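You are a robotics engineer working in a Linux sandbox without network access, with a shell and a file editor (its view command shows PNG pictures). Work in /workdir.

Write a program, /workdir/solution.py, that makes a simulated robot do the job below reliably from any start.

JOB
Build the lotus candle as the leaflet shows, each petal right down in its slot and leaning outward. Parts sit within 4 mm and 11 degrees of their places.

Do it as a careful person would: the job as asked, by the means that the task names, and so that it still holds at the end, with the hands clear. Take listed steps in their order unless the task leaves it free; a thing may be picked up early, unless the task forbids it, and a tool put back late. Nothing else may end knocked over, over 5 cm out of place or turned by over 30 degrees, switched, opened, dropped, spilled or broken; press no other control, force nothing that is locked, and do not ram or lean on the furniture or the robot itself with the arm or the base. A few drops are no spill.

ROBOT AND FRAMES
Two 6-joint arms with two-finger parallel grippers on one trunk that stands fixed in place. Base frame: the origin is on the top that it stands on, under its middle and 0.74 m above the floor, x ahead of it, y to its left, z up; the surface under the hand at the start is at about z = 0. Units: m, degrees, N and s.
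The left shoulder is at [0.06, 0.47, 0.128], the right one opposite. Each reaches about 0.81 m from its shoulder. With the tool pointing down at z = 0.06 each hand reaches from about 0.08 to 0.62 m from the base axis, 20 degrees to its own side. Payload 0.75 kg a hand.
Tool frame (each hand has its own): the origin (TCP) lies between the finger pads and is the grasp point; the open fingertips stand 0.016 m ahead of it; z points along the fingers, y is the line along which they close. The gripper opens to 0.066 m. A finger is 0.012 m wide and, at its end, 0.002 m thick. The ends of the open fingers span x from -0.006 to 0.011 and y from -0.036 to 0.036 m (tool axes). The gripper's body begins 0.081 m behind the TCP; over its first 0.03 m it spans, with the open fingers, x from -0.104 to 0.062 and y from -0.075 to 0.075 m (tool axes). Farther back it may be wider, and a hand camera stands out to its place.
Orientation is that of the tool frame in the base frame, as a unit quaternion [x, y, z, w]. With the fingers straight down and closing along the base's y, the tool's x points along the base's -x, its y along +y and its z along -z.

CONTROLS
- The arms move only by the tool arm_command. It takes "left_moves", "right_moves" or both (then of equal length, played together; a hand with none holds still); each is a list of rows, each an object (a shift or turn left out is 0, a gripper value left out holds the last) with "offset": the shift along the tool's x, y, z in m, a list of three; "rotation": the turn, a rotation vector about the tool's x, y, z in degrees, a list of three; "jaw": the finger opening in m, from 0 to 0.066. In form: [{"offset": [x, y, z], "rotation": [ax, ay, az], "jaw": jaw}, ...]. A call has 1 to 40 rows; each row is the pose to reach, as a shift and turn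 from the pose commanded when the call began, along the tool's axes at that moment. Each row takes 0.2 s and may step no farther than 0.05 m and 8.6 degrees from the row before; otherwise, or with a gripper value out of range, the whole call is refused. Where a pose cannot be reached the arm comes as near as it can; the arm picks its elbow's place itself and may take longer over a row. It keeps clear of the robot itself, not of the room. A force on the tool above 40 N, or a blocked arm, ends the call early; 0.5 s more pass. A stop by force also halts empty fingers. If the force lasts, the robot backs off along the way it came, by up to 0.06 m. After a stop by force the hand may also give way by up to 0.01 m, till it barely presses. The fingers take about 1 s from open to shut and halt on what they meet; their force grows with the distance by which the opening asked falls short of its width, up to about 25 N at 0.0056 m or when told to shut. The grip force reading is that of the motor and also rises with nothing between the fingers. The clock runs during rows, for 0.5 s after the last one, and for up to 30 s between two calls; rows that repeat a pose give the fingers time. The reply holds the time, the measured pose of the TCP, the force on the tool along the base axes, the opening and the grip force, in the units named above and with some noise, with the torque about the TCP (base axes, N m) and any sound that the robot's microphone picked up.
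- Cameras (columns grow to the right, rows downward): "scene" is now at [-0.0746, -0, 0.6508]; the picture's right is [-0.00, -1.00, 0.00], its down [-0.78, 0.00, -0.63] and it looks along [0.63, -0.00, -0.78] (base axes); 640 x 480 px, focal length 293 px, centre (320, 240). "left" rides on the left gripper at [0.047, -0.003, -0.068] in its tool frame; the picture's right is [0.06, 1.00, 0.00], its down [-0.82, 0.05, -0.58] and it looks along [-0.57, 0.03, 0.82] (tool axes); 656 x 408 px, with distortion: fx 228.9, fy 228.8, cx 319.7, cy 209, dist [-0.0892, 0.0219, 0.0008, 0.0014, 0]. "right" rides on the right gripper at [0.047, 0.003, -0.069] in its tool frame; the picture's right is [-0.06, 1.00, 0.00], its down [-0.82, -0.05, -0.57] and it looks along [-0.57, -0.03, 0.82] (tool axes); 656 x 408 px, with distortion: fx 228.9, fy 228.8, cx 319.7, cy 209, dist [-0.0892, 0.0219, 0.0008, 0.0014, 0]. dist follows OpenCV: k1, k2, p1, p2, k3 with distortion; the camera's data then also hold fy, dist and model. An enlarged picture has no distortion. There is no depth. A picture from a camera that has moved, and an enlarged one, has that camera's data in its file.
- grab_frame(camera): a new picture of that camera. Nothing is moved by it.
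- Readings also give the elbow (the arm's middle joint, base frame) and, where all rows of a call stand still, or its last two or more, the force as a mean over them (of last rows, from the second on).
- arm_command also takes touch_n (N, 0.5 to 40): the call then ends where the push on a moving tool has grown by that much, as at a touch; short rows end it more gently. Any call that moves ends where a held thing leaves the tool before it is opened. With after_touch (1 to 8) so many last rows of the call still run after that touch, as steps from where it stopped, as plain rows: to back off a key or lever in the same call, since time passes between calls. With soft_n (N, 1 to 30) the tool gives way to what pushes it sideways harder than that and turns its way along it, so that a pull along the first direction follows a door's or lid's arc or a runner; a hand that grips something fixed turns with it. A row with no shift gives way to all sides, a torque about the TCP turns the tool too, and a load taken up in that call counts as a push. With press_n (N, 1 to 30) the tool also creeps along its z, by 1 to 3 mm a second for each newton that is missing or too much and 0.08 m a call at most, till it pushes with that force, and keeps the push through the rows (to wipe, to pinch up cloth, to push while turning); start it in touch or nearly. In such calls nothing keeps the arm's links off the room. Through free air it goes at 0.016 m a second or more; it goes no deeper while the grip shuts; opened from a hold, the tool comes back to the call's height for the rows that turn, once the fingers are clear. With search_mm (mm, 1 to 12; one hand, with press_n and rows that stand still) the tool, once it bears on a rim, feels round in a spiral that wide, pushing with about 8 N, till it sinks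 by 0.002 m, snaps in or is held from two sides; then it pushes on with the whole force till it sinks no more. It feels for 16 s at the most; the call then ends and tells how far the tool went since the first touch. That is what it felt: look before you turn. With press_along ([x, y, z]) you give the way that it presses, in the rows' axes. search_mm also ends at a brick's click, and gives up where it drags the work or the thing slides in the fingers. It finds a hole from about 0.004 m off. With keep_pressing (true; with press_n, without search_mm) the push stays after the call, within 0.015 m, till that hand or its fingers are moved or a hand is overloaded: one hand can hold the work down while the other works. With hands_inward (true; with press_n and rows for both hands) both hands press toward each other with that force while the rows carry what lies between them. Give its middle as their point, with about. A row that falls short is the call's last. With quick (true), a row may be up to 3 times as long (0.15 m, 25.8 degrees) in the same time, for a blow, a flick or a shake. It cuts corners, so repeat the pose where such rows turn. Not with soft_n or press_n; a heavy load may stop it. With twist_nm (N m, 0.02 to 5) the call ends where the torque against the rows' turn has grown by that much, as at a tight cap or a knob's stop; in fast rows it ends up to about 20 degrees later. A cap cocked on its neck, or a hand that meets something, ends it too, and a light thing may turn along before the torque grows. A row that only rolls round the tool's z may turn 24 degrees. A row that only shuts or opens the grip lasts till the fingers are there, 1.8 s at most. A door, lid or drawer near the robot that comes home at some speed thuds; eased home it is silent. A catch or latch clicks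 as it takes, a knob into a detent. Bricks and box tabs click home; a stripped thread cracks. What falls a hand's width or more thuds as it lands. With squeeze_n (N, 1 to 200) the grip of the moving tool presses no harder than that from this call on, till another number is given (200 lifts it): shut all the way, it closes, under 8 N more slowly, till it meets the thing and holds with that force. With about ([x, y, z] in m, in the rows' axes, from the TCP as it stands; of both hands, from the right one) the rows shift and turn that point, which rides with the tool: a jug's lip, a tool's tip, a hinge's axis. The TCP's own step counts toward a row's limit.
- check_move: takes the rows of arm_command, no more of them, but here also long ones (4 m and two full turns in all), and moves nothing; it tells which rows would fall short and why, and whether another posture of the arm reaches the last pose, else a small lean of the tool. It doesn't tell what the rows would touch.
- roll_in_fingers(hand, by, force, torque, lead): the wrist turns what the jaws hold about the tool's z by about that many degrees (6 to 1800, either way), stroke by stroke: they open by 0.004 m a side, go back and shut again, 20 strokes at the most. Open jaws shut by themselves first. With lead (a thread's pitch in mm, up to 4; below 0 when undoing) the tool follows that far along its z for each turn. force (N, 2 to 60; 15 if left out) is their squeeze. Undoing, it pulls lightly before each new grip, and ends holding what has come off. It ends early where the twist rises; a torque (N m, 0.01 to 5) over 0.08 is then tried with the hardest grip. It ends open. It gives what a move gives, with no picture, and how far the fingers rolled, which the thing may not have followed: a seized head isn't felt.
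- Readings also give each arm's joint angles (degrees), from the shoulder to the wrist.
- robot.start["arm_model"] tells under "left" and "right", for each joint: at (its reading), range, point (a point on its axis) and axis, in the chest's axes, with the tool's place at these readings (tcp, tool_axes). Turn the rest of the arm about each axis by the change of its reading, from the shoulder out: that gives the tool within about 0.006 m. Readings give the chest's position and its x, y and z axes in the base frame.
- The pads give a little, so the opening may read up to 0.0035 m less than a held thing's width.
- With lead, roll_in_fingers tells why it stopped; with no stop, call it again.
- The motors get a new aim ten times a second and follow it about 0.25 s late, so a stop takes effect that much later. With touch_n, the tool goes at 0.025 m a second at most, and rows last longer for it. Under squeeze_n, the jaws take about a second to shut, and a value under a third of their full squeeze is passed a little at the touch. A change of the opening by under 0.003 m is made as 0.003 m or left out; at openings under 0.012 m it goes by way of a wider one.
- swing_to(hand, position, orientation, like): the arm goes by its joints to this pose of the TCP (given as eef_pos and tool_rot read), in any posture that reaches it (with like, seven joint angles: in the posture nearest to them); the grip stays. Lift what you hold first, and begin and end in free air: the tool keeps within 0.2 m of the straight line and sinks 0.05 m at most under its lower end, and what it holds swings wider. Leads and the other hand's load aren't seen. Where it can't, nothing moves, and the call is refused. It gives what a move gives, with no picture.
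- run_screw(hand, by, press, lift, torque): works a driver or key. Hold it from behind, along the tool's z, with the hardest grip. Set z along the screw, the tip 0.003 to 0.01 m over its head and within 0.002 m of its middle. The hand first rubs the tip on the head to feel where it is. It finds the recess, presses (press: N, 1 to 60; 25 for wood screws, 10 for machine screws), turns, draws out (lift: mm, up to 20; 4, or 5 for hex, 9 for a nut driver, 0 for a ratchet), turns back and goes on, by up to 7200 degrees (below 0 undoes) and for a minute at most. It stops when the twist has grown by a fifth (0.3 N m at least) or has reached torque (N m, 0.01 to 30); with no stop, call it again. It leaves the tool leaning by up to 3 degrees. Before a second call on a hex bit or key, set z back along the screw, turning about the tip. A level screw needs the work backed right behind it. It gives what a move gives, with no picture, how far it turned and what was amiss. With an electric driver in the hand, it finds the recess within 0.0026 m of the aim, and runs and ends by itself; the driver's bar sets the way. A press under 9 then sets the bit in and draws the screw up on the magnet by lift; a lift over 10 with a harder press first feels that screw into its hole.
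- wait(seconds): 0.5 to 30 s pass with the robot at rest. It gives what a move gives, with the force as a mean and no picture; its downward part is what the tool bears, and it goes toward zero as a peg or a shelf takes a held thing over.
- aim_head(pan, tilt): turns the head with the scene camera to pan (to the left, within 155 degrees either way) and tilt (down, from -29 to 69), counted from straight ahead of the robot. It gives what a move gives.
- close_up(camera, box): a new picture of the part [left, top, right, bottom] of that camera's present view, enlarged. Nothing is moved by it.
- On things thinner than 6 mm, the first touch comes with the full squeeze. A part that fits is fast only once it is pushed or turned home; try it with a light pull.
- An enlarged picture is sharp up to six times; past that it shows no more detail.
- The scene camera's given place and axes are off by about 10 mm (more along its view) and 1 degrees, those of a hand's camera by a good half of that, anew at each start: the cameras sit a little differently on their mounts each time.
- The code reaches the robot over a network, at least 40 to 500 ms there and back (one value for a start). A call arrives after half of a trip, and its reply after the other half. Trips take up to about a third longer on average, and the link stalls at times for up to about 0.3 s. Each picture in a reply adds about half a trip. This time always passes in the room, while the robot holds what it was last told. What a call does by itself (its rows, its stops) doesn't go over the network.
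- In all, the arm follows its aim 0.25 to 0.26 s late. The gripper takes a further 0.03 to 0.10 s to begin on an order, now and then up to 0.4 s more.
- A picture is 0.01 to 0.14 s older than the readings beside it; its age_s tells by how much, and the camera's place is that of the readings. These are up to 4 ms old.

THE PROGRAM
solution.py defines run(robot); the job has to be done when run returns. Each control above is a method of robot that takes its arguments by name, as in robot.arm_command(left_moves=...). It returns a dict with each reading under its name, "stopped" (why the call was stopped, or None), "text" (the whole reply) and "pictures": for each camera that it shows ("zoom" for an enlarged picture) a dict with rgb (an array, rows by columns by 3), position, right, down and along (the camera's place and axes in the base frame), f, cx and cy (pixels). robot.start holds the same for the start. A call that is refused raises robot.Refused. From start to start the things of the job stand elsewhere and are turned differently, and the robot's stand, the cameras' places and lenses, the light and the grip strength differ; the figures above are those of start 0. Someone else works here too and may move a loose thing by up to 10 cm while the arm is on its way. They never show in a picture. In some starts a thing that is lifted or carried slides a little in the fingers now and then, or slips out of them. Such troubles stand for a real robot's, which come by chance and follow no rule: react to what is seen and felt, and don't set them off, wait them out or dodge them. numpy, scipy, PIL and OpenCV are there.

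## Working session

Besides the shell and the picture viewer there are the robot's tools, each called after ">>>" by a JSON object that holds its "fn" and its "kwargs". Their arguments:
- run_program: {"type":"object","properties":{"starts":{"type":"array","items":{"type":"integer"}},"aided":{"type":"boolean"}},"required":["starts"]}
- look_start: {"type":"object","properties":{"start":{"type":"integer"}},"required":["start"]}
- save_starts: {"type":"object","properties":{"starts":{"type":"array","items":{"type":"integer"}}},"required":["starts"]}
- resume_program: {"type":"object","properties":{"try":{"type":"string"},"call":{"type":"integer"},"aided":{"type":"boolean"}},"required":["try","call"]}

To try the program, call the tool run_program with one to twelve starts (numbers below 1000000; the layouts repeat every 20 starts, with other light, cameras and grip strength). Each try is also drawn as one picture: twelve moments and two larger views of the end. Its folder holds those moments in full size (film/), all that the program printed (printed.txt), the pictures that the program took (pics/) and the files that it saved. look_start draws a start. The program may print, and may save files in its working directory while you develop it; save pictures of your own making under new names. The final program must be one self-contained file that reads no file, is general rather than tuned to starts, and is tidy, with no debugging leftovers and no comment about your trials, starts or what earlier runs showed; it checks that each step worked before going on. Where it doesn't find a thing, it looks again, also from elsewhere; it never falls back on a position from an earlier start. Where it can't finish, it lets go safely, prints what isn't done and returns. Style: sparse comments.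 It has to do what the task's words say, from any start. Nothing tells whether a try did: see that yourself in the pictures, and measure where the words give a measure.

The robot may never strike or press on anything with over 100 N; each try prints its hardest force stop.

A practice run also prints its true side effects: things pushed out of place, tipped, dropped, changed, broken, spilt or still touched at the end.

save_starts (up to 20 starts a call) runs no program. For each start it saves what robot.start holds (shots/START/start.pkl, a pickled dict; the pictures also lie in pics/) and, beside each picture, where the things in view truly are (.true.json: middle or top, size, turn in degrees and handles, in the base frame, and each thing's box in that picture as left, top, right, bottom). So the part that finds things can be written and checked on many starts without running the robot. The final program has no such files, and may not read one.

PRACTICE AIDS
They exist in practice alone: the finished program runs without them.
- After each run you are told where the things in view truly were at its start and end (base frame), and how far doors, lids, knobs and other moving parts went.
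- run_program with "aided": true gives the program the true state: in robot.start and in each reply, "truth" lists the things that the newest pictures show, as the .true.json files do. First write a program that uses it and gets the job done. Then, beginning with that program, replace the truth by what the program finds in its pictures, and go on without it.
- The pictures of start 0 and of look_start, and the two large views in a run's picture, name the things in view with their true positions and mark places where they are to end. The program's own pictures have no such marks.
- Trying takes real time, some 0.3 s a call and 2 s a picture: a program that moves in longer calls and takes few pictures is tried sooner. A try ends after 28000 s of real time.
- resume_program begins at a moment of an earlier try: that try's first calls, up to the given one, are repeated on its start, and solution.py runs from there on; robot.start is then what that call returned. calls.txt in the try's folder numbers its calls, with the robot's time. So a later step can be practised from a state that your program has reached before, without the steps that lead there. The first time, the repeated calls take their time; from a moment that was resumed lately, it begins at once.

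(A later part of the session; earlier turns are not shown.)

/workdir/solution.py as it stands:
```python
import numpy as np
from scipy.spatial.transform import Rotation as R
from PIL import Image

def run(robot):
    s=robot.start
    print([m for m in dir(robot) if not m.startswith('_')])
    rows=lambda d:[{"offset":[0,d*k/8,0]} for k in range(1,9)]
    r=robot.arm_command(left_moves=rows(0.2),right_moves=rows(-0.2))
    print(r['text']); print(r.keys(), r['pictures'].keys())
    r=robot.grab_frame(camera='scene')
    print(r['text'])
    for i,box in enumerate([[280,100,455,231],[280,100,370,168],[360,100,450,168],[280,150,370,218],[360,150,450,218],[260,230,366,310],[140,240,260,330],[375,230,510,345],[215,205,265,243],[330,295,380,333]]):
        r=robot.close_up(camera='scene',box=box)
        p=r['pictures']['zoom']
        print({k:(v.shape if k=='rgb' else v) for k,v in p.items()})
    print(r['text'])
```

>>> {"fn": "run_program", "kwargs": {"starts": [0], "aided": true}}

```text
start 0: the program ran to its end; ended at 4 s after 12 calls; force stops 0; side effects: none; picture: runs/003_start0/film.png
truly, at the start (base frame, m): lotus base middle [0.342, 0.015, 0.026], turned -94.0 degrees; lotus petal middle [0.224, 0.357, 0.035], turned -99.0 degrees; lotus petal middle [0.212, 0.288, 0.035], turned -99.0 degrees; lotus petal middle [0.201, 0.219, 0.035], turned -99.0 degrees; lotus petal middle [0.321, 0.399, 0.002], turned 84.0 degrees; lotus petal middle [0.281, 0.277, 0.035], turned -99.0 degrees; lotus petal middle [0.27, 0.208, 0.035], turned -99.0 degrees; lotus petal middle [0.497, 0.228, 0.002], turned 56.0 degrees; lotus petal middle [0.342, 0.214, 0.035], turned -99.0 degrees; lotus petal middle [0.188, -0.28, 0.039], turned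 -57.0 degrees; lotus petal middle [0.226, -0.339, 0.039], turned -57.0 degrees; lotus petal middle [0.264, -0.398, 0.039], turned -57.0 degrees; lotus petal middle [0.247, -0.242, 0.039], turned -57.0 degrees; lotus petal middle [0.285, -0.301, 0.039], turned -57.0 degrees; lotus petal middle [0.323, -0.36, 0.039], turned -57.0 degrees; lotus petal middle [0.295, -0.201, 0.038], turned -57.0 degrees
truly, at the end (base frame, m): lotus base middle [0.342, 0.015, 0.026], turned -94.0 degrees; lotus petal middle [0.224, 0.357, 0.035], turned -99.0 degrees; lotus petal middle [0.212, 0.288, 0.035], turned -99.0 degrees; lotus petal middle [0.201, 0.219, 0.035], turned -99.0 degrees; lotus petal middle [0.321, 0.399, 0.002], turned 84.0 degrees; lotus petal middle [0.281, 0.277, 0.035], turned -99.0 degrees; lotus petal middle [0.27, 0.208, 0.035], turned -99.0 degrees; lotus petal middle [0.497, 0.228, 0.002], turned 56.0 degrees; lotus petal middle [0.342, 0.214, 0.035], turned -99.0 degrees; lotus petal middle [0.188, -0.28, 0.039], turned -57.0 degrees; lotus petal middle [0.226, -0.339, 0.039], turned -57.0 degrees; lotus petal middle [0.264, -0.398, 0.039], turned -57.0 degrees; lotus petal middle [0.247, -0.242, 0.039], turned -57.0 degrees; lotus petal middle [0.285, -0.301, 0.039], turned -57.0 degrees; lotus petal middle [0.323, -0.36, 0.039], turned -57.0 degrees; lotus petal middle [0.295, -0.201, 0.038], turned -57.0 degrees
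ight': array([-3.e-04, -1.e+00,  0.e+00]), 'down': array([-7.785e-01,  3.000e-04, -6.276e-01]), 'along': array([ 6.276e-01, -2.000e-04, -7.785e-01]), 'f': 2066.4, 'cx': 284.7, 'cy': 988.2, 'age_s': 0.036, 'rgb': (480, 640, 3)}
{'position': array([-0.0746, -0.    ,  0.6508]), 'right': array([-3.e-04, -1.e+00,  0.e+00]), 'down': array([-7.785e-01,  3.000e-04, -6.276e-01]), 'along': array([ 6.276e-01, -2.000e-04, -7.785e-01]), 'f': 2066.4, 'cx': -280.0, 'cy': 988.2, 'age_s': 0.032, 'rgb': (480, 640, 3)}
{'position': array([-0.0746, -0.    ,  0.6508]), 'right': array([-3.e-04, -1.e+00,  0.e+00]), 'down': array([-7.785e-01,  3.000e-04, -6.276e-01]), 'along': array([ 6.276e-01, -2.000e-04, -7.785e-01]), 'f': 2066.4, 'cx': 284.7, 'cy': 635.3, 'age_s': 0.029, 'rgb': (480, 640, 3)}
{'position': array([-0.0746, -0.    ,  0.6508]), 'right': array([-3.e-04, -1.e+00,  0.e+00]), 'down': array([-7.785e-01,  3.000e-04, -6.276e-01]), 'along': array([ 6.276e-01, -2.000e-04, -7.785e-01]), 'f': 2066.4, 'cx': -280.0, 'cy': 635.3, 'age_s': 0.049, 'rgb': (480, 640, 3)}
{'position': array([-0.0746, -0.    ,  0.6508]), 'right': array([-3.e-04, -1.e+00,  0.e+00]), 'down': array([-7.785e-01,  3.000e-04, -6.276e-01]), 'along': array([ 6.276e-01, -2.000e-04, -7.785e-01]), 'f': 1756.4, 'cx': 362.0, 'cy': 60.0, 'age_s': 0.045, 'rgb': (480, 640, 3)}
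{'position': array([-0.0746, -0.    ,  0.6508]), 'right': array([-3.e-04, -1.e+00,  0.e+00]), 'down': array([-7.785e-01,  3.000e-04, -6.276e-01]), 'along': array([ 6.276e-01, -2.000e-04, -7.785e-01]), 'f': 1561.3, 'cx': 960.0, 'cy': 0.0, 'age_s': 0.042, 'rgb': (480, 640, 3)}
{'position': array([-0.0746, -0.    ,  0.6508]), 'right': array([-3.e-04, -1.e+00,  0.e+00]), 'down': array([-7.785e-01,  3.000e-04, -6.276e-01]), 'along': array([ 6.276e-01, -2.000e-04, -7.785e-01]), 'f': 1221.9, 'cx': -191.3, 'cy': 41.7, 'age_s': 0.028, 'rgb': (480, 640, 3)}
{'position': array([-0.0746, -0.    ,  0.6508]), 'right': array([-3.e-04, -1.e+00,  0.e+00]), 'down': array([-7.785e-01,  3.000e-04, -6.276e-01]), 'along': array([ 6.276e-01, -2.000e-04, -7.785e-01]), 'f': 3697.7, 'cx': 1330.5, 'cy': 442.1, 'age_s': 0.025, 'rgb': (480, 640, 3)}
{'position': array([-0.0746, -0.    ,  0.6508]), 'right': array([-3.e-04, -1.e+00,  0.e+00]), 'down': array([-7.785e-01,  3.000e-04, -6.276e-01]), 'along': array([ 6.276e-01, -2.000e-04, -7.785e-01]), 'f': 3697.7, 'cx': -122.1, 'cy': -694.7, 'age_s': 0.055, 'rgb': (480, 640, 3)}
12.63 times; it has an f, cx and cy of its own
```

```bash
cd /workdir; cat > mont.py <<'E'
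import sys
from PIL import Image
def mont(files,out,cols=2,scale=1):
    ims=[Image.open(f).convert('RGB') if isinstance(f,str) else Image.fromarray(f) for f in files]
    if scale!=1: ims=[i.resize((int(i.width*scale),int(i.height*scale)),Image.LANCZOS) for i in ims]
    w=max(i.width for i in ims);h=max(i.height for i in ims)
    W=Image.new('RGB',(w*cols,h*((len(ims)+cols-1)//cols)))
    for k,i in enumerate(ims): W.paste(i,((k%cols)*w,(k//cols)*h))
    W.save(out)
if __name__=='__main__':
    mont(sys.argv[4:],sys.argv[1],int(sys.argv[2]),float(sys.argv[3]))
E
P=runs/003_start0/pics; python3 mont.py v/a.png 2 1 $P/004_zoom.png $P/005_zoom.png $P/006_zoom.png $P/007_zoom.png;  python3 mont.py v/b.png 2 1 $P/003_zoom.png $P/008_zoom.png $P/009_zoom.png $P/010_zoom.png $P/011_zoom.png $P/012_zoom.png
```

```text
(no output)
```

View /workdir/v/a.png

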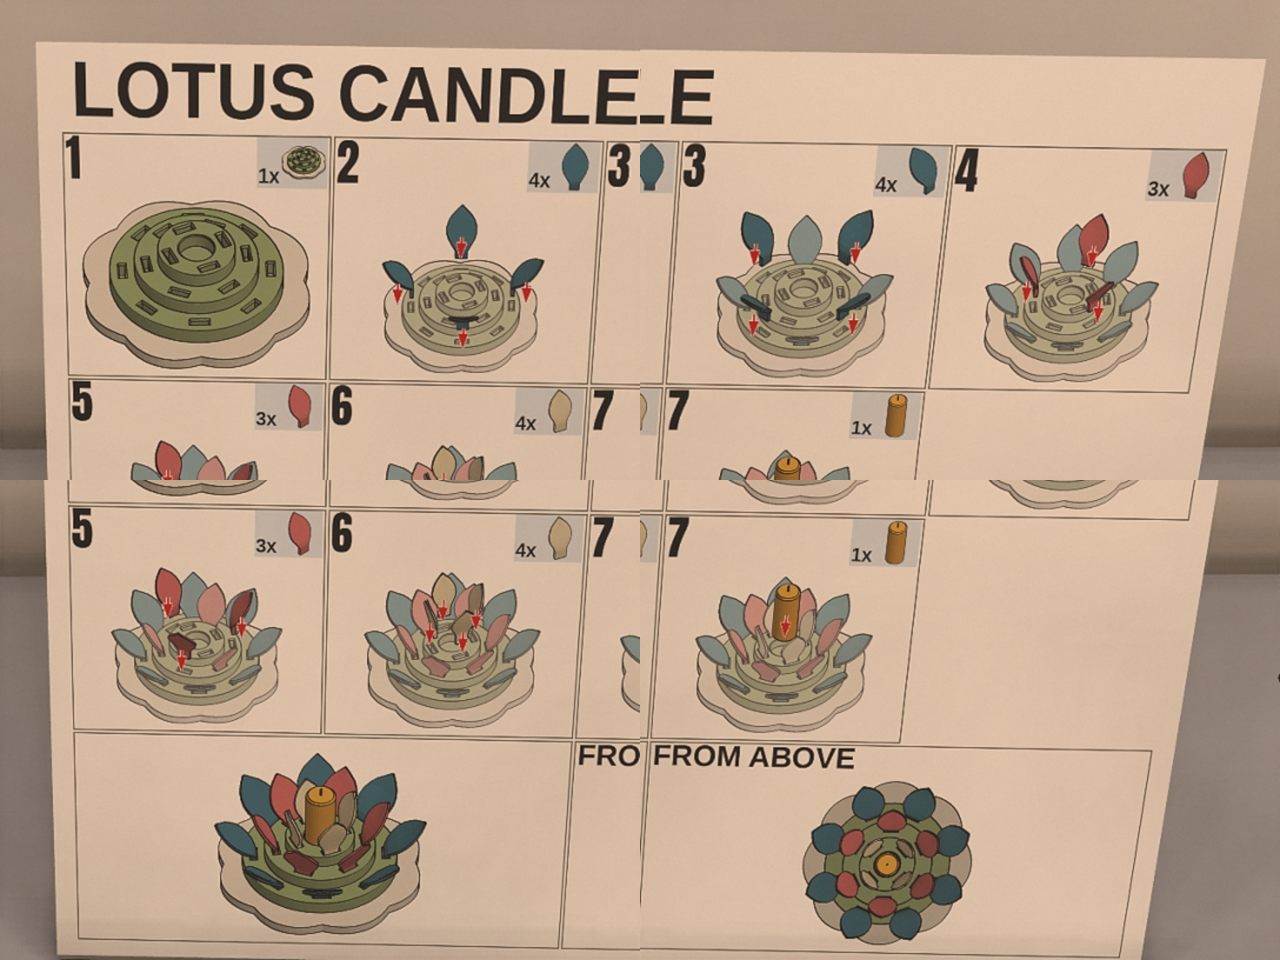

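View /workdir/v/b.png

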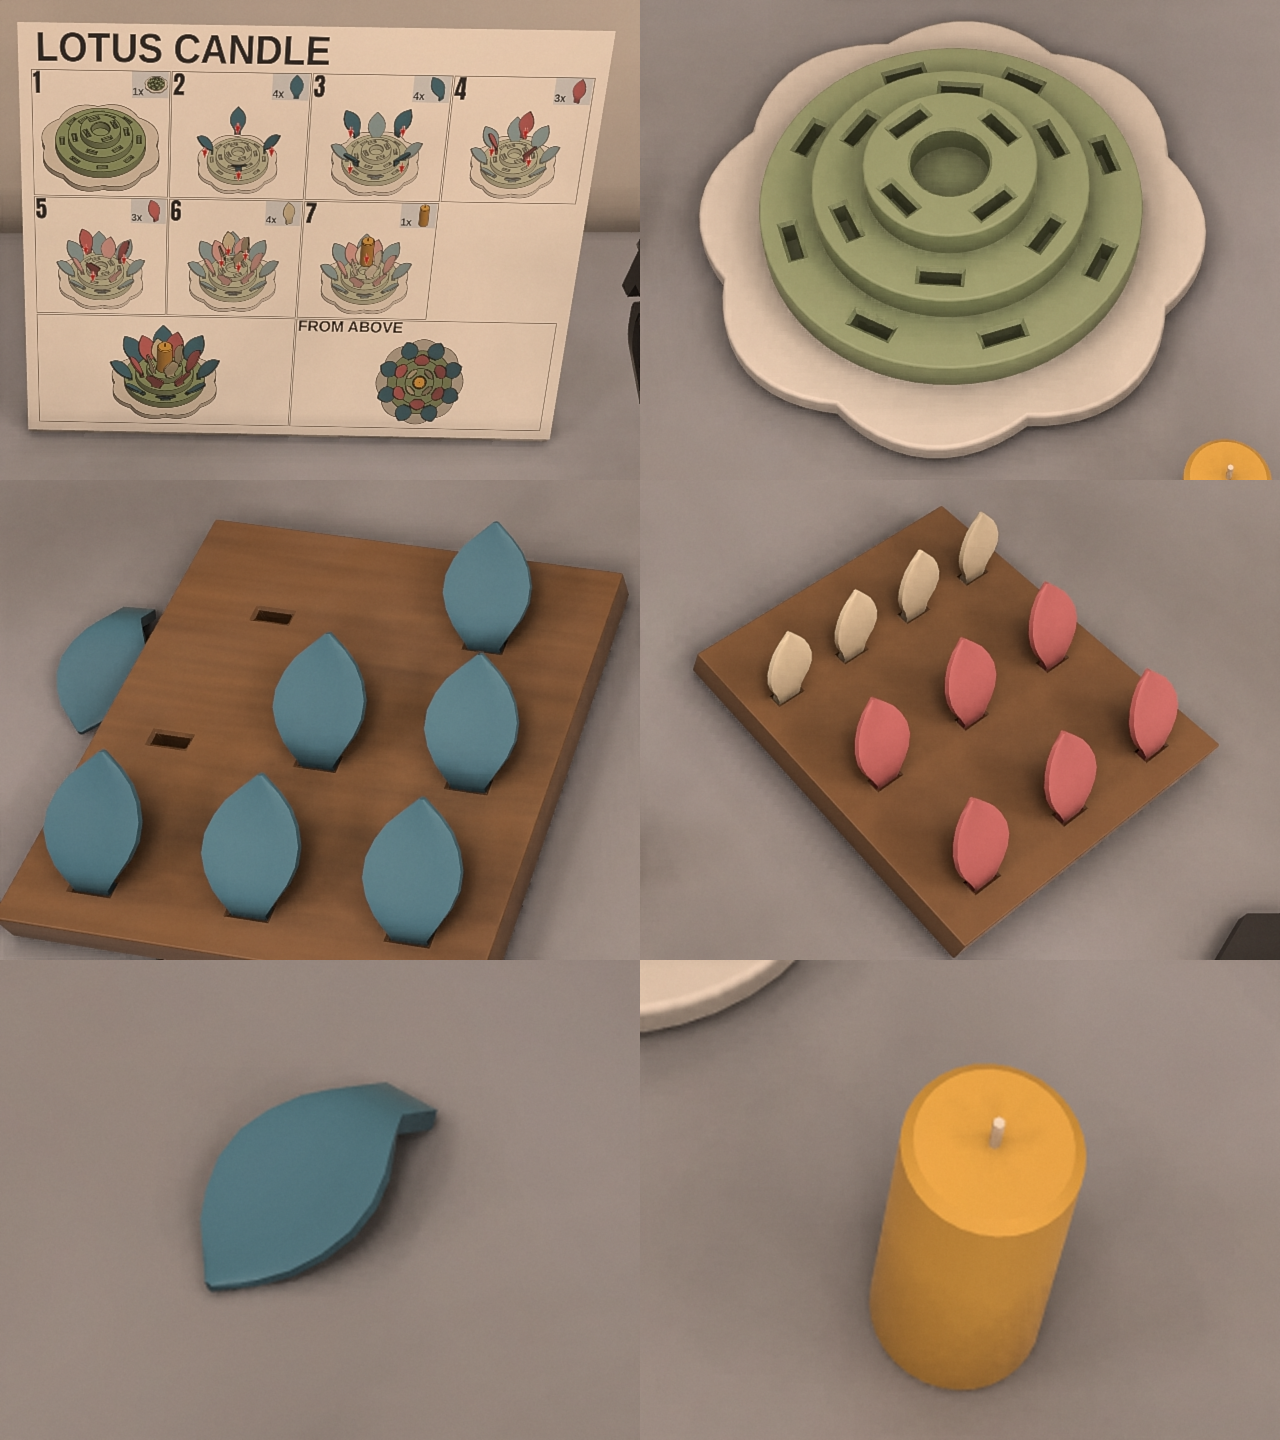

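```bash
cd /workdir; mkdir -p src
cat > src/exp_common.py <<'E'
import numpy as np, pickle, time
from scipy.spatial.transform import Rotation as R
LOG=[]
def pose(r,h): return np.array(r[h+'_eef_pos']), R.from_quat(r[h+'_tool_rot'])
def down(yaw=0,pitch=0,roll=0):
    return R.from_euler('z',yaw,degrees=True)*R.from_quat([0,1,0,0])*R.from_euler('y',pitch,degrees=True)*R.from_euler('x',roll,degrees=True)
class A:
    def __init__(s,robot):
        s.robot=robot; s.r=robot.start
        s.cmd={h:pose(s.r,h) for h in('left','right')}
    def log(s,kind,r,**k):
        LOG.append(dict(kind=kind,r=r,cmd={h:(c[0].copy(),c[1].as_quat()) for h,c in s.cmd.items()},**k))
        if 'time_s' in r: s.r=r
        return r
    def swing(s,h,p,Rr,**k):
        r=s.robot.swing_to(hand=h,position=list(map(float,p)),orientation=list(map(float,Rr.as_quat())),**k)
        s.cmd[h]=(np.array(p,float),Rr); return s.log('swing',r,h=h)
    def move(s,h,p,Rr=None,jaw=None,step=0.03,hold=0,n=1,**k):
        p0,R0=s.cmd[h]; Rr=R0 if Rr is None else Rr
        d=R0.inv().apply(np.array(p)-p0); w=(R0.inv()*Rr).as_rotvec(degrees=True)
        n=int(max(n,np.ceil(np.linalg.norm(d)/step),np.ceil(np.linalg.norm(w)/8)))
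        rows=[dict(offset=(d*min(i,n)/n).tolist(),rotation=(w*min(i,n)/n).tolist()) for i in range(1,n+1+hold)]
        if jaw is not None:
            for q in rows:q['jaw']=jaw
        r=s.robot.arm_command(**{h+'_moves':rows},**k)
        s.cmd[h]=(np.array(p,float),Rr); return s.log('move',r,h=h)
    def err(s,h):
        p,Rr=pose(s.r,h); return np.round((p-s.cmd[h][0])*1e3,1), np.round((Rr*s.cmd[h][1].inv()).as_rotvec(degrees=True),2)
    def pic(s,c,box=None,tag=''):
        r=s.robot.grab_frame(camera=c) if box is None else s.robot.close_up(camera=c,box=box)
        s.log('pic',r,cam=c,state={k:v for k,v in s.r.items() if k!='pictures'},tag=tag)
        return list(r['pictures'].values())[0]
    def save(s):
        pickle.dump(dict(start=s.robot.start,log=LOG),open('log.pkl','wb'))
E
cat > src/e1.py <<'E'
def run(robot):
    import os; print(os.getcwd())
    a=A(robot); t0=time.time()
    a.move('right',[0.3,-0.35,0.25])
    a.swing('left',[0.33,0.03,0.12],down(0)); print(a.r['text'])
    print('sw',a.err('left'))
    for ax in range(3):
        for d in [1,1,1,1,1,1,-1,-1,-1,-1,-1,-1,-1,-1,1,1]:
            p=a.cmd['left'][0].copy(); p[ax]+=d*0.001
            a.move('left',p); print(ax,d,a.r['left_eef_pos'],*a.err('left'),a.r['left_contact_force'],a.r['left_joint angles'])
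    print('real',time.time()-t0,a.r['time_s'])
    for yaw,pit,p in [(0,0,[0.36,0.015,0.10]),(0,-35,[0.345,0.015,0.11]),(90,0,[0.342,0.04,0.10]),(0,30,[0.32,0.015,0.11])]:
        a.swing('left',p,down(yaw,pit)); print(yaw,pit,a.err('left'),a.r['left_joint angles'])
        a.pic('left'); a.pic('left',[156,0,484,204])
    print('real',time.time()-t0,a.r['time_s'])
    a.save()
E
cat src/exp_common.py src/e1.py > solution.py
```

```text
(no output)
```

>>> {"fn": "run_program", "kwargs": {"starts": [0], "aided": true}}

```text
start 0: the program ran to its end; ended at 48 s after 62 calls; force stops 0; side effects: none; picture: runs/004_start0/film.png
truly, at the start (base frame, m): lotus base middle [0.342, 0.015, 0.026], turned -94.0 degrees; lotus petal middle [0.224, 0.357, 0.035], turned -99.0 degrees; lotus petal middle [0.212, 0.288, 0.035], turned -99.0 degrees; lotus petal middle [0.201, 0.219, 0.035], turned -99.0 degrees; lotus petal middle [0.321, 0.399, 0.002], turned 84.0 degrees; lotus petal middle [0.281, 0.277, 0.035], turned -99.0 degrees; lotus petal middle [0.27, 0.208, 0.035], turned -99.0 degrees; lotus petal middle [0.497, 0.228, 0.002], turned 56.0 degrees; lotus petal middle [0.342, 0.214, 0.035], turned -99.0 degrees; lotus petal middle [0.188, -0.28, 0.039], turned -57.0 degrees; lotus petal middle [0.226, -0.339, 0.039], turned -57.0 degrees; lotus petal middle [0.264, -0.398, 0.039], turned -57.0 degrees; lotus petal middle [0.247, -0.242, 0.039], turned -57.0 degrees; lotus petal middle [0.285, -0.301, 0.039], turned -57.0 degrees; lotus petal middle [0.323, -0.36, 0.039], turned -57.0 degrees; lotus petal middle [0.295, -0.201, 0.038], turned -57.0 degrees
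truly, at the end (base frame, m): lotus base middle [0.342, 0.015, 0.026], turned -94.0 degrees; lotus petal middle [0.224, 0.357, 0.035], turned -99.0 degrees; lotus petal middle [0.212, 0.288, 0.035], turned -99.0 degrees; lotus petal middle [0.201, 0.219, 0.035], turned -99.0 degrees; lotus petal middle [0.321, 0.399, 0.002], turned 84.0 degrees; lotus petal middle [0.281, 0.277, 0.035], turned -99.0 degrees; lotus petal middle [0.27, 0.208, 0.035], turned -99.0 degrees; lotus petal middle [0.497, 0.228, 0.002], turned 56.0 degrees; lotus petal middle [0.342, 0.214, 0.035], turned -99.0 degrees; lotus petal middle [0.188, -0.28, 0.039], turned -57.0 degrees; lotus petal middle [0.226, -0.339, 0.039], turned -57.0 degrees; lotus petal middle [0.264, -0.398, 0.039], turned -57.0 degrees; lotus petal middle [0.247, -0.242, 0.039], turned -57.0 degrees; lotus petal middle [0.285, -0.301, 0.039], turned -57.0 degrees; lotus petal middle [0.323, -0.36, 0.039], turned -57.0 degrees; lotus petal middle [0.295, -0.201, 0.038], turned -57.0 degrees
 [58.4, 34.9, 0.0, 60.8, 0.1, 85.4, 58.5]
2 1 [0.3294, 0.0311, 0.1098] [ -0.6   1.1 -11.2] [0.92 0.69 0.11] [0.0, 2.3, 0.2] [58.4, 34.9, 0.0, 60.8, 0.1, 85.4, 58.5]
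2 1 [0.3294, 0.0311, 0.1098] [ -0.6   1.1 -12.2] [1.03 0.69 0.11] [-0.9, 1.0, -1.2] [58.4, 34.9, 0.0, 60.9, 0.1, 85.4, 58.5]
2 1 [0.3291, 0.0318, 0.1098] [ -0.9   1.8 -13.2] [1.15 0.8  0.11] [-2.7, 4.2, -1.7] [58.4, 34.9, 0.0, 60.8, 0.1, 85.6, 58.5]
2 1 [0.3287, 0.0322, 0.1099] [ -1.3   2.2 -14.1] [1.26 0.92 0.11] [-5.5, 10.1, -4.8] [58.4, 34.9, 0.0, 60.8, 0.1, 85.8, 58.5]
2 1 [0.3285, 0.0325, 0.1103] [ -1.5   2.5 -14.7] [1.37 1.03 0.11] [-8.1, 13.2, -5.8] [58.4, 34.9, 0.0, 60.7, 0.1, 86.0, 58.5]
2 1 [0.3286, 0.0325, 0.1113] [ -1.4   2.5 -14.7] [1.38 0.92 0.11] [-7.6, 12.6, -5.1] [58.4, 34.9, 0.0, 60.6, 0.1, 86.1, 58.5]
2 -1 [0.3287, 0.0324, 0.1116] [ -1.3   2.4 -13.4] [1.26 0.92 0.11] [-6.6, 9.5, -3.4] [58.4, 34.9, 0.0, 60.5, 0.1, 86.1, 58.5]
2 -1 [0.3288, 0.0322, 0.1117] [ -1.2   2.2 -12.3] [1.26 0.92 0.11] [-5.6, 8.6, -4.0] [58.4, 34.9, 0.0, 60.5, 0.1, 86.1, 58.5]
2 -1 [0.3293, 0.0314, 0.1116] [ -0.7   1.4 -11.4] [1.15 0.8  0.11] [1.2, -3.2, 1.3] [58.4, 35.0, 0.0, 60.5, 0.1, 86.0, 58.5]
2 -1 [0.3295, 0.0311, 0.1115] [ -0.5   1.1 -10.5] [1.03 0.69 0.11] [2.4, -3.9, 2.9] [58.4, 35.0, 0.0, 60.5, 0.1, 85.8, 58.5]
2 -1 [0.3295, 0.0311, 0.1114] [-0.5  1.1 -9.6] [1.03 0.69 0.11] [2.5, -4.3, 1.4] [58.4, 35.0, 0.0, 60.5, 0.1, 85.8, 58.5]
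2 -1 [0.3296, 0.0307, 0.1107] [-0.4  0.7 -9.3] [0.92 0.57 0.11] [5.9, -9.9, 3.9] [58.4, 35.0, 0.0, 60.6, 0.1, 85.5, 58.5]
2 -1 [0.3296, 0.0308, 0.1105] [-0.4  0.8 -8.5] [0.92 0.57 0.11] [3.1, -5.8, 3.4] [58.4, 35.0, 0.0, 60.7, 0.1, 85.5, 58.5]
2 -1 [0.3299, 0.0303, 0.1103] [-0.1  0.3 -7.7] [0.69 0.46 0.11] [5.7, -8.4, 4.9] [58.4, 35.0, 0.0, 60.7, 0.1, 85.3, 58.5]
2 1 [0.33, 0.0303, 0.1103] [ 0.   0.3 -8.7] [0.8  0.57 0.11] [3.5, -4.6, 4.6] [58.4, 35.0, 0.0, 60.8, 0.1, 85.2, 58.5]
2 1 [0.3298, 0.0306, 0.1098] [ -0.2   0.6 -10.2] [0.8  0.57 0.11] [6.0, -9.8, 4.0] [58.4, 35.0, 0.0, 60.9, 0.1, 85.2, 58.5]
real 19.851693153381348 41.4
0 0 (array([-3.2,  2.3, -7.8]), array([0.69, 0.57, 0.11])) [56.7, 42.1, 0.0, 51.5, 0.1, 87.4, 56.8]
0 -35 (array([ -0.2,   2. , -24.2]), array([2.51, 1.39, 0.43])) [69.3, 32.0, 0.0, 77.2, -35.9, 64.9, 82.8]
90 0 (array([-1.9,  2.2, -7. ]), array([ 0.97,  0.32, -0.65])) [56.9, 34.5, 0.0, 64.8, -0.2, 81.7, 146.2]
0 30 (array([-1.8,  0.9, -7.6]), array([1.26, 0.38, 0.26])) [51.8, 56.6, 0.0, 27.4, 25.3, 114.5, 59.3]
real 29.615407943725586 48.2
```

```bash
cd /workdir; ls runs/004_start0; head -62 runs/004_start0/printed.txt | cut -c1-170; cat runs/004_start0/calls.txt | head -5; P=runs/004_start0/pics; ls $P | tr '\n' ' '; python3 mont.py v/a.png 2 1 $P/05[2-9]*.png $P/06*.png
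```

```text
calls.txt
film
film.png
log.pkl
pics
printed.txt
solution.py
/workdir/runs/004_start0
time_s: 3.5
left_eef_pos: [0.3284, 0.0348, 0.1133]
left_tool_rot: [-0.001, 1.0, 0.009, -0.007]
left_contact_force: [-9.2, 16.8, -3.4]
left_wrist_torque: [0.17, 0.22, -0.03]
left_opening: 0.0659
left_grasp_force: 0.0
left_joint angles: [58.3, 34.0, 0.0, 61.8, 0.2, 85.5, 58.3]
left_elbow: [0.1738, 0.2851, 0.343]
right_eef_pos: [0.3022, -0.3494, 0.2481]
right_tool_rot: [0.0, 1.0, -0.003, -0.004]
right_contact_force: [8.9, 5.1, 4.5]
right_wrist_torque: [0.05, -0.29, -0.09]
right_opening: 0.0659
right_grasp_force: 0.1
right_joint angles: [26.5, -16.4, 0.0, 103.4, 0.0, 93.4, 26.5]
right_elbow: [0.035, -0.4819, 0.433]
chest position: [0.0, -0.0002, 0.1281]
chest axes: [[1.0, 0.0, 0.0], [0.0, 1.0, 0.0], [0.0, 0.0, 1.0]]
head pan, tilt: [0.0, 51.1]
sw (array([-1.6,  4.8, -6.7]), array([1.03, 0.8 , 0.11]))
0 1 [0.3293, 0.0332, 0.113] [-1.7  3.2 -7. ] [0.8  0.69 0.11] [-10.0, 18.4, -4.6] [58.3, 34.3, 0.0, 61.3, 0.2, 85.5, 58.3]
0 1 [0.3295, 0.033, 0.1129] [-2.5  3.  -7.1] [0.8  0.69 0.11] [-11.4, 16.8, -3.6] [58.3, 34.4, 0.0, 61.2, 0.2, 85.5, 58.3]
0 1 [0.3297, 0.0327, 0.1127] [-3.3  2.7 -7.3] [0.8  0.69 0.11] [-10.5, 16.8, -5.0] [58.3, 34.5, 0.0, 61.2, 0.2, 85.5, 58.3]
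0 1 [0.3305, 0.0319, 0.1124] [-3.5  1.9 -7.6] [0.69 0.57 0.11] [-11.0, 17.6, -4.3] [58.3, 34.7, 0.0, 60.8, 0.2, 85.5, 58.3]
0 1 [0.331, 0.0314, 0.113] [-4.   1.4 -7. ] [0.69 0.57 0.11] [-12.1, 17.9, -4.8] [58.2, 34.8, 0.0, 60.5, 0.2, 85.6, 58.2]
0 1 [0.3323, 0.0316, 0.1127] [-3.7  1.6 -7.3] [0.69 0.57 0.11] [-10.0, 15.5, -2.7] [58.1, 34.9, 0.0, 60.4, 0.2, 85.6, 58.1]
0 -1 [0.3327, 0.0311, 0.1126] [-2.3  1.1 -7.4] [0.57 0.57 0.11] [-1.6, 3.9, 1.3] [58.1, 35.0, 0.0, 60.2, 0.2, 85.7, 58.1]
0 -1 [0.3328, 0.0312, 0.1125] [-1.2  1.2 -7.5] [0.69 0.57 0.11] [-2.6, 4.0, 0.6] [58.1, 35.0, 0.0, 60.2, 0.2, 85.7, 58.1]
0 -1 [0.3328, 0.0311, 0.1124] [-0.2  1.1 -7.6] [0.69 0.57 0.11] [-2.5, 4.4, -0.5] [58.1, 35.0, 0.0, 60.2, 0.2, 85.7, 58.1]
0 -1 [0.3327, 0.0314, 0.1119] [ 0.7  1.4 -8.1] [0.69 0.57 0.11] [7.2, -8.5, 4.6] [58.1, 35.1, 0.0, 60.3, 0.2, 85.7, 58.1]
0 -1 [0.3322, 0.0311, 0.1117] [ 1.2  1.1 -8.3] [0.8  0.57 0.11] [4.0, -5.5, 4.1] [58.2, 35.1, 0.0, 60.3, 0.2, 85.6, 58.2]
0 -1 [0.3306, 0.0314, 0.1093] [  0.6   1.4 -10.7] [0.92 0.69 0.11] [5.7, -6.9, 3.2] [58.3, 35.1, 0.0, 60.8, 0.2, 85.3, 58.3]
0 -1 [0.33, 0.031, 0.109] [  1.   1. -11.] [0.92 0.69 0.11] [3.1, -3.2, 2.1] [58.3, 35.1, 0.0, 60.8, 0.2, 85.3, 58.4]
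0 -1 [0.3288, 0.0316, 0.107] [  0.8   1.6 -13. ] [1.15 0.92 0.11] [8.1, -11.5, 3.8] [58.4, 35.1, 0.0, 61.2, 0.2, 85.2, 58.5]
0 1 [0.3287, 0.0316, 0.1069] [ -0.3   1.6 -13.1] [1.26 0.92 0.11] [2.2, -3.2, 0.3] [58.4, 35.1, 0.0, 61.2, 0.2, 85.2, 58.5]
0 1 [0.3287, 0.0316, 0.1069] [ -1.3   1.6 -13.1] [1.26 0.92 0.11] [-2.0, 1.9, -0.6] [58.4, 35.1, 0.0, 61.2, 0.2, 85.2, 58.5]
1 1 [0.3286, 0.0316, 0.1069] [ -1.4   0.6 -13.1] [1.26 0.8  0.11] [4.1, -7.7, 1.1] [58.4, 35.1, 0.0, 61.2, 0.2, 85.2, 58.5]
1 1 [0.3285, 0.0319, 0.1062] [ -1.5  -0.1 -13.8] [1.26 0.92 0.11] [8.7, -13.3, 4.5] [58.4, 35.0, 0.0, 61.4, 0.2, 85.1, 58.5]
1 1 [0.3285, 0.033, 0.1052] [ -1.5   0.  -14.8] [1.26 1.03 0.11] [7.9, -14.1, 2.6] [58.4, 35.0, 0.0, 61.6, 0.2, 85.0, 58.4]
1 1 [0.3279, 0.034, 0.1024] [ -2.1   0.  -17.6] [1.6  1.15 0.11] [7.9, -16.6, 2.5] [58.4, 35.0, 0.0, 62.2, 0.2, 84.8, 58.4]
1 1 [0.3279, 0.0342, 0.1022] [ -2.1  -0.8 -17.8] [1.6  1.15 0.11] [9.8, -15.9, 2.0] [58.4, 35.0, 0.0, 62.3, 0.2, 84.7, 58.4]
1 1 [0.3278, 0.0354, 0.1] [ -2.2  -0.6 -20. ] [1.83 1.26 0.11] [9.6, -17.3, 2.4] [58.3, 35.0, 0.0, 62.7, 0.1, 84.6, 58.4]
1 -1 [0.3278, 0.0355, 0.1] [ -2.2   0.5 -20. ] [1.83 1.26 0.11] [6.7, -12.6, 1.1] [58.3, 35.0, 0.0, 62.7, 0.1, 84.6, 58.4]
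1 -1 [0.3278, 0.0356, 0.1001] [ -2.2   1.6 -19.9] [1.83 1.15 0.11] [2.1, -3.9, -2.4] [58.3, 34.9, 0.0, 62.7, 0.1, 84.6, 58.4]
1 -1 [0.3279, 0.0355, 0.1003] [ -2.1   2.5 -19.7] [1.83 1.15 0.11] [-4.4, 7.6, -4.8] [58.3, 34.9, 0.0, 62.7, 0.1, 84.6, 58.3]
1 -1 [0.3285, 0.0348, 0.1024] [ -1.5   2.8 -17.6] [1.6  1.15 0.11] [-6.1, 11.1, -6.2] [58.3, 34.9, 0.0, 62.3, 0.1, 84.7, 58.3]
1 -1 [0.329, 0.0341, 0.1041] [ -1.    3.1 -15.9] [1.37 1.03 0.11] [-7.9, 10.8, -5.8] [58.3, 34.9, 0.0, 62.0, 0.1, 84.8, 58.3]
1 -1 [0.329, 0.0335, 0.1053] [ -1.    3.5 -14.7] [1.37 1.03 0.11] [-6.3, 12.8, -5.6] [58.3, 34.9, 0.0, 61.8, 0.1, 85.0, 58.3]
1 -1 [0.3295, 0.0328, 0.107] [ -0.5   3.8 -13. ] [1.26 0.92 0.11] [-7.7, 13.5, -5.7] [58.3, 34.9, 0.0, 61.5, 0.1, 85.1, 58.3]
1 -1 [0.3299, 0.0316, 0.1098] [ -0.1   3.6 -10.2] [1.03 0.69 0.11] [-9.1, 16.4, -4.7] [58.3, 34.9, 0.0, 60.9, 0.1, 85.4, 58.4]
1 1 [0.3295, 0.0312, 0.1099] [ -0.5   2.2 -10.1] [0.92 0.69 0.11] [-2.6, 6.6, -1.0] [58.4, 34.9, 0.0, 60.8, 0.1, 85.4, 58.5]
1 1 [0.3295, 0.0311, 0.1099] [ -0.5   1.1 -10.1] [0.92 0.69 0.11] [1.9, -1.6, 2.2] [58.4, 34.9, 0.0, 60.8, 0.1, 85.4, 58.5]
2 1 [0.3294, 0.0311, 0.1098] [ -0.6   1.1 -11.2] [0.92 0.69 0.11] [0.0, 2.3, 0.2] [58.4, 34.9, 0.0, 60.8, 0.1, 85.4, 58.5]
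2 1 [0.3294, 0.0311, 0.1098] [ -0.6   1.1 -12.2] [1.03 0.69 0.11] [-0.9, 1.0, -1.2] [58.4, 34.9, 0.0, 60.9, 0.1, 85.4, 58.5]
2 1 [0.3291, 0.0318, 0.1098] [ -0.9   1.8 -13.2] [1.15 0.8  0.11] [-2.7, 4.2, -1.7] [58.4, 34.9, 0.0, 60.8, 0.1, 85.6, 58.5]
2 1 [0.3287, 0.0322, 0.1099] [ -1.3   2.2 -14.1] [1.26 0.92 0.11] [-5.5, 10.1, -4.8] [58.4, 34.9, 0.0, 60.8, 0.1, 85.8, 58.5]
2 1 [0.3285, 0.0325, 0.1103] [ -1.5   2.5 -14.7] [1.37 1.03 0.11] [-8.1, 13.2, -5.8] [58.4, 34.9, 0.0, 60.7, 0.1, 86.0, 58.5]
2 1 [0.3286, 0.0325, 0.1113] [ -1.4   2.5 -14.7] [1.38 0.92 0.11] [-7.6, 12.6, -5.1] [58.4, 34.9, 0.0, 60.6, 0.1, 86.1, 58.5]
2 -1 [0.3287, 0.0324, 0.1116] [ -1.3   2.4 -13.4] [1.26 0.92 0.11] [-6.6, 9.5, -3.4] [58.4, 34.9, 0.0, 60.5, 0.1, 86.1, 58.5]
2 -1 [0.3288, 0.0322, 0.1117] [ -1.2   2.2 -12.3] [1.26 0.92 0.11] [-5.6, 8.6, -4.0] [58.4, 34.9, 0.0, 60.5, 0.1, 86.1, 58.5]
1 2.2 s arm_command
2 3.5 s swing_to
3 4.3 s arm_command
4 5.0 s arm_command
5 5.8 s arm_command
000_left.json 000_left.png 000_right.json 000_right.png 000_scene.json 000_scene.png 059_left.json 059_left.png 060_zoom.json 060_zoom.png 063_left.json 063_left.png 064_zoom.json 064_zoom.png 066_left.json 066_left.png 067_zoom.json 067_zoom.png 069_left.json 069_left.png 070_zoom.json 070_zoom.png 
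```

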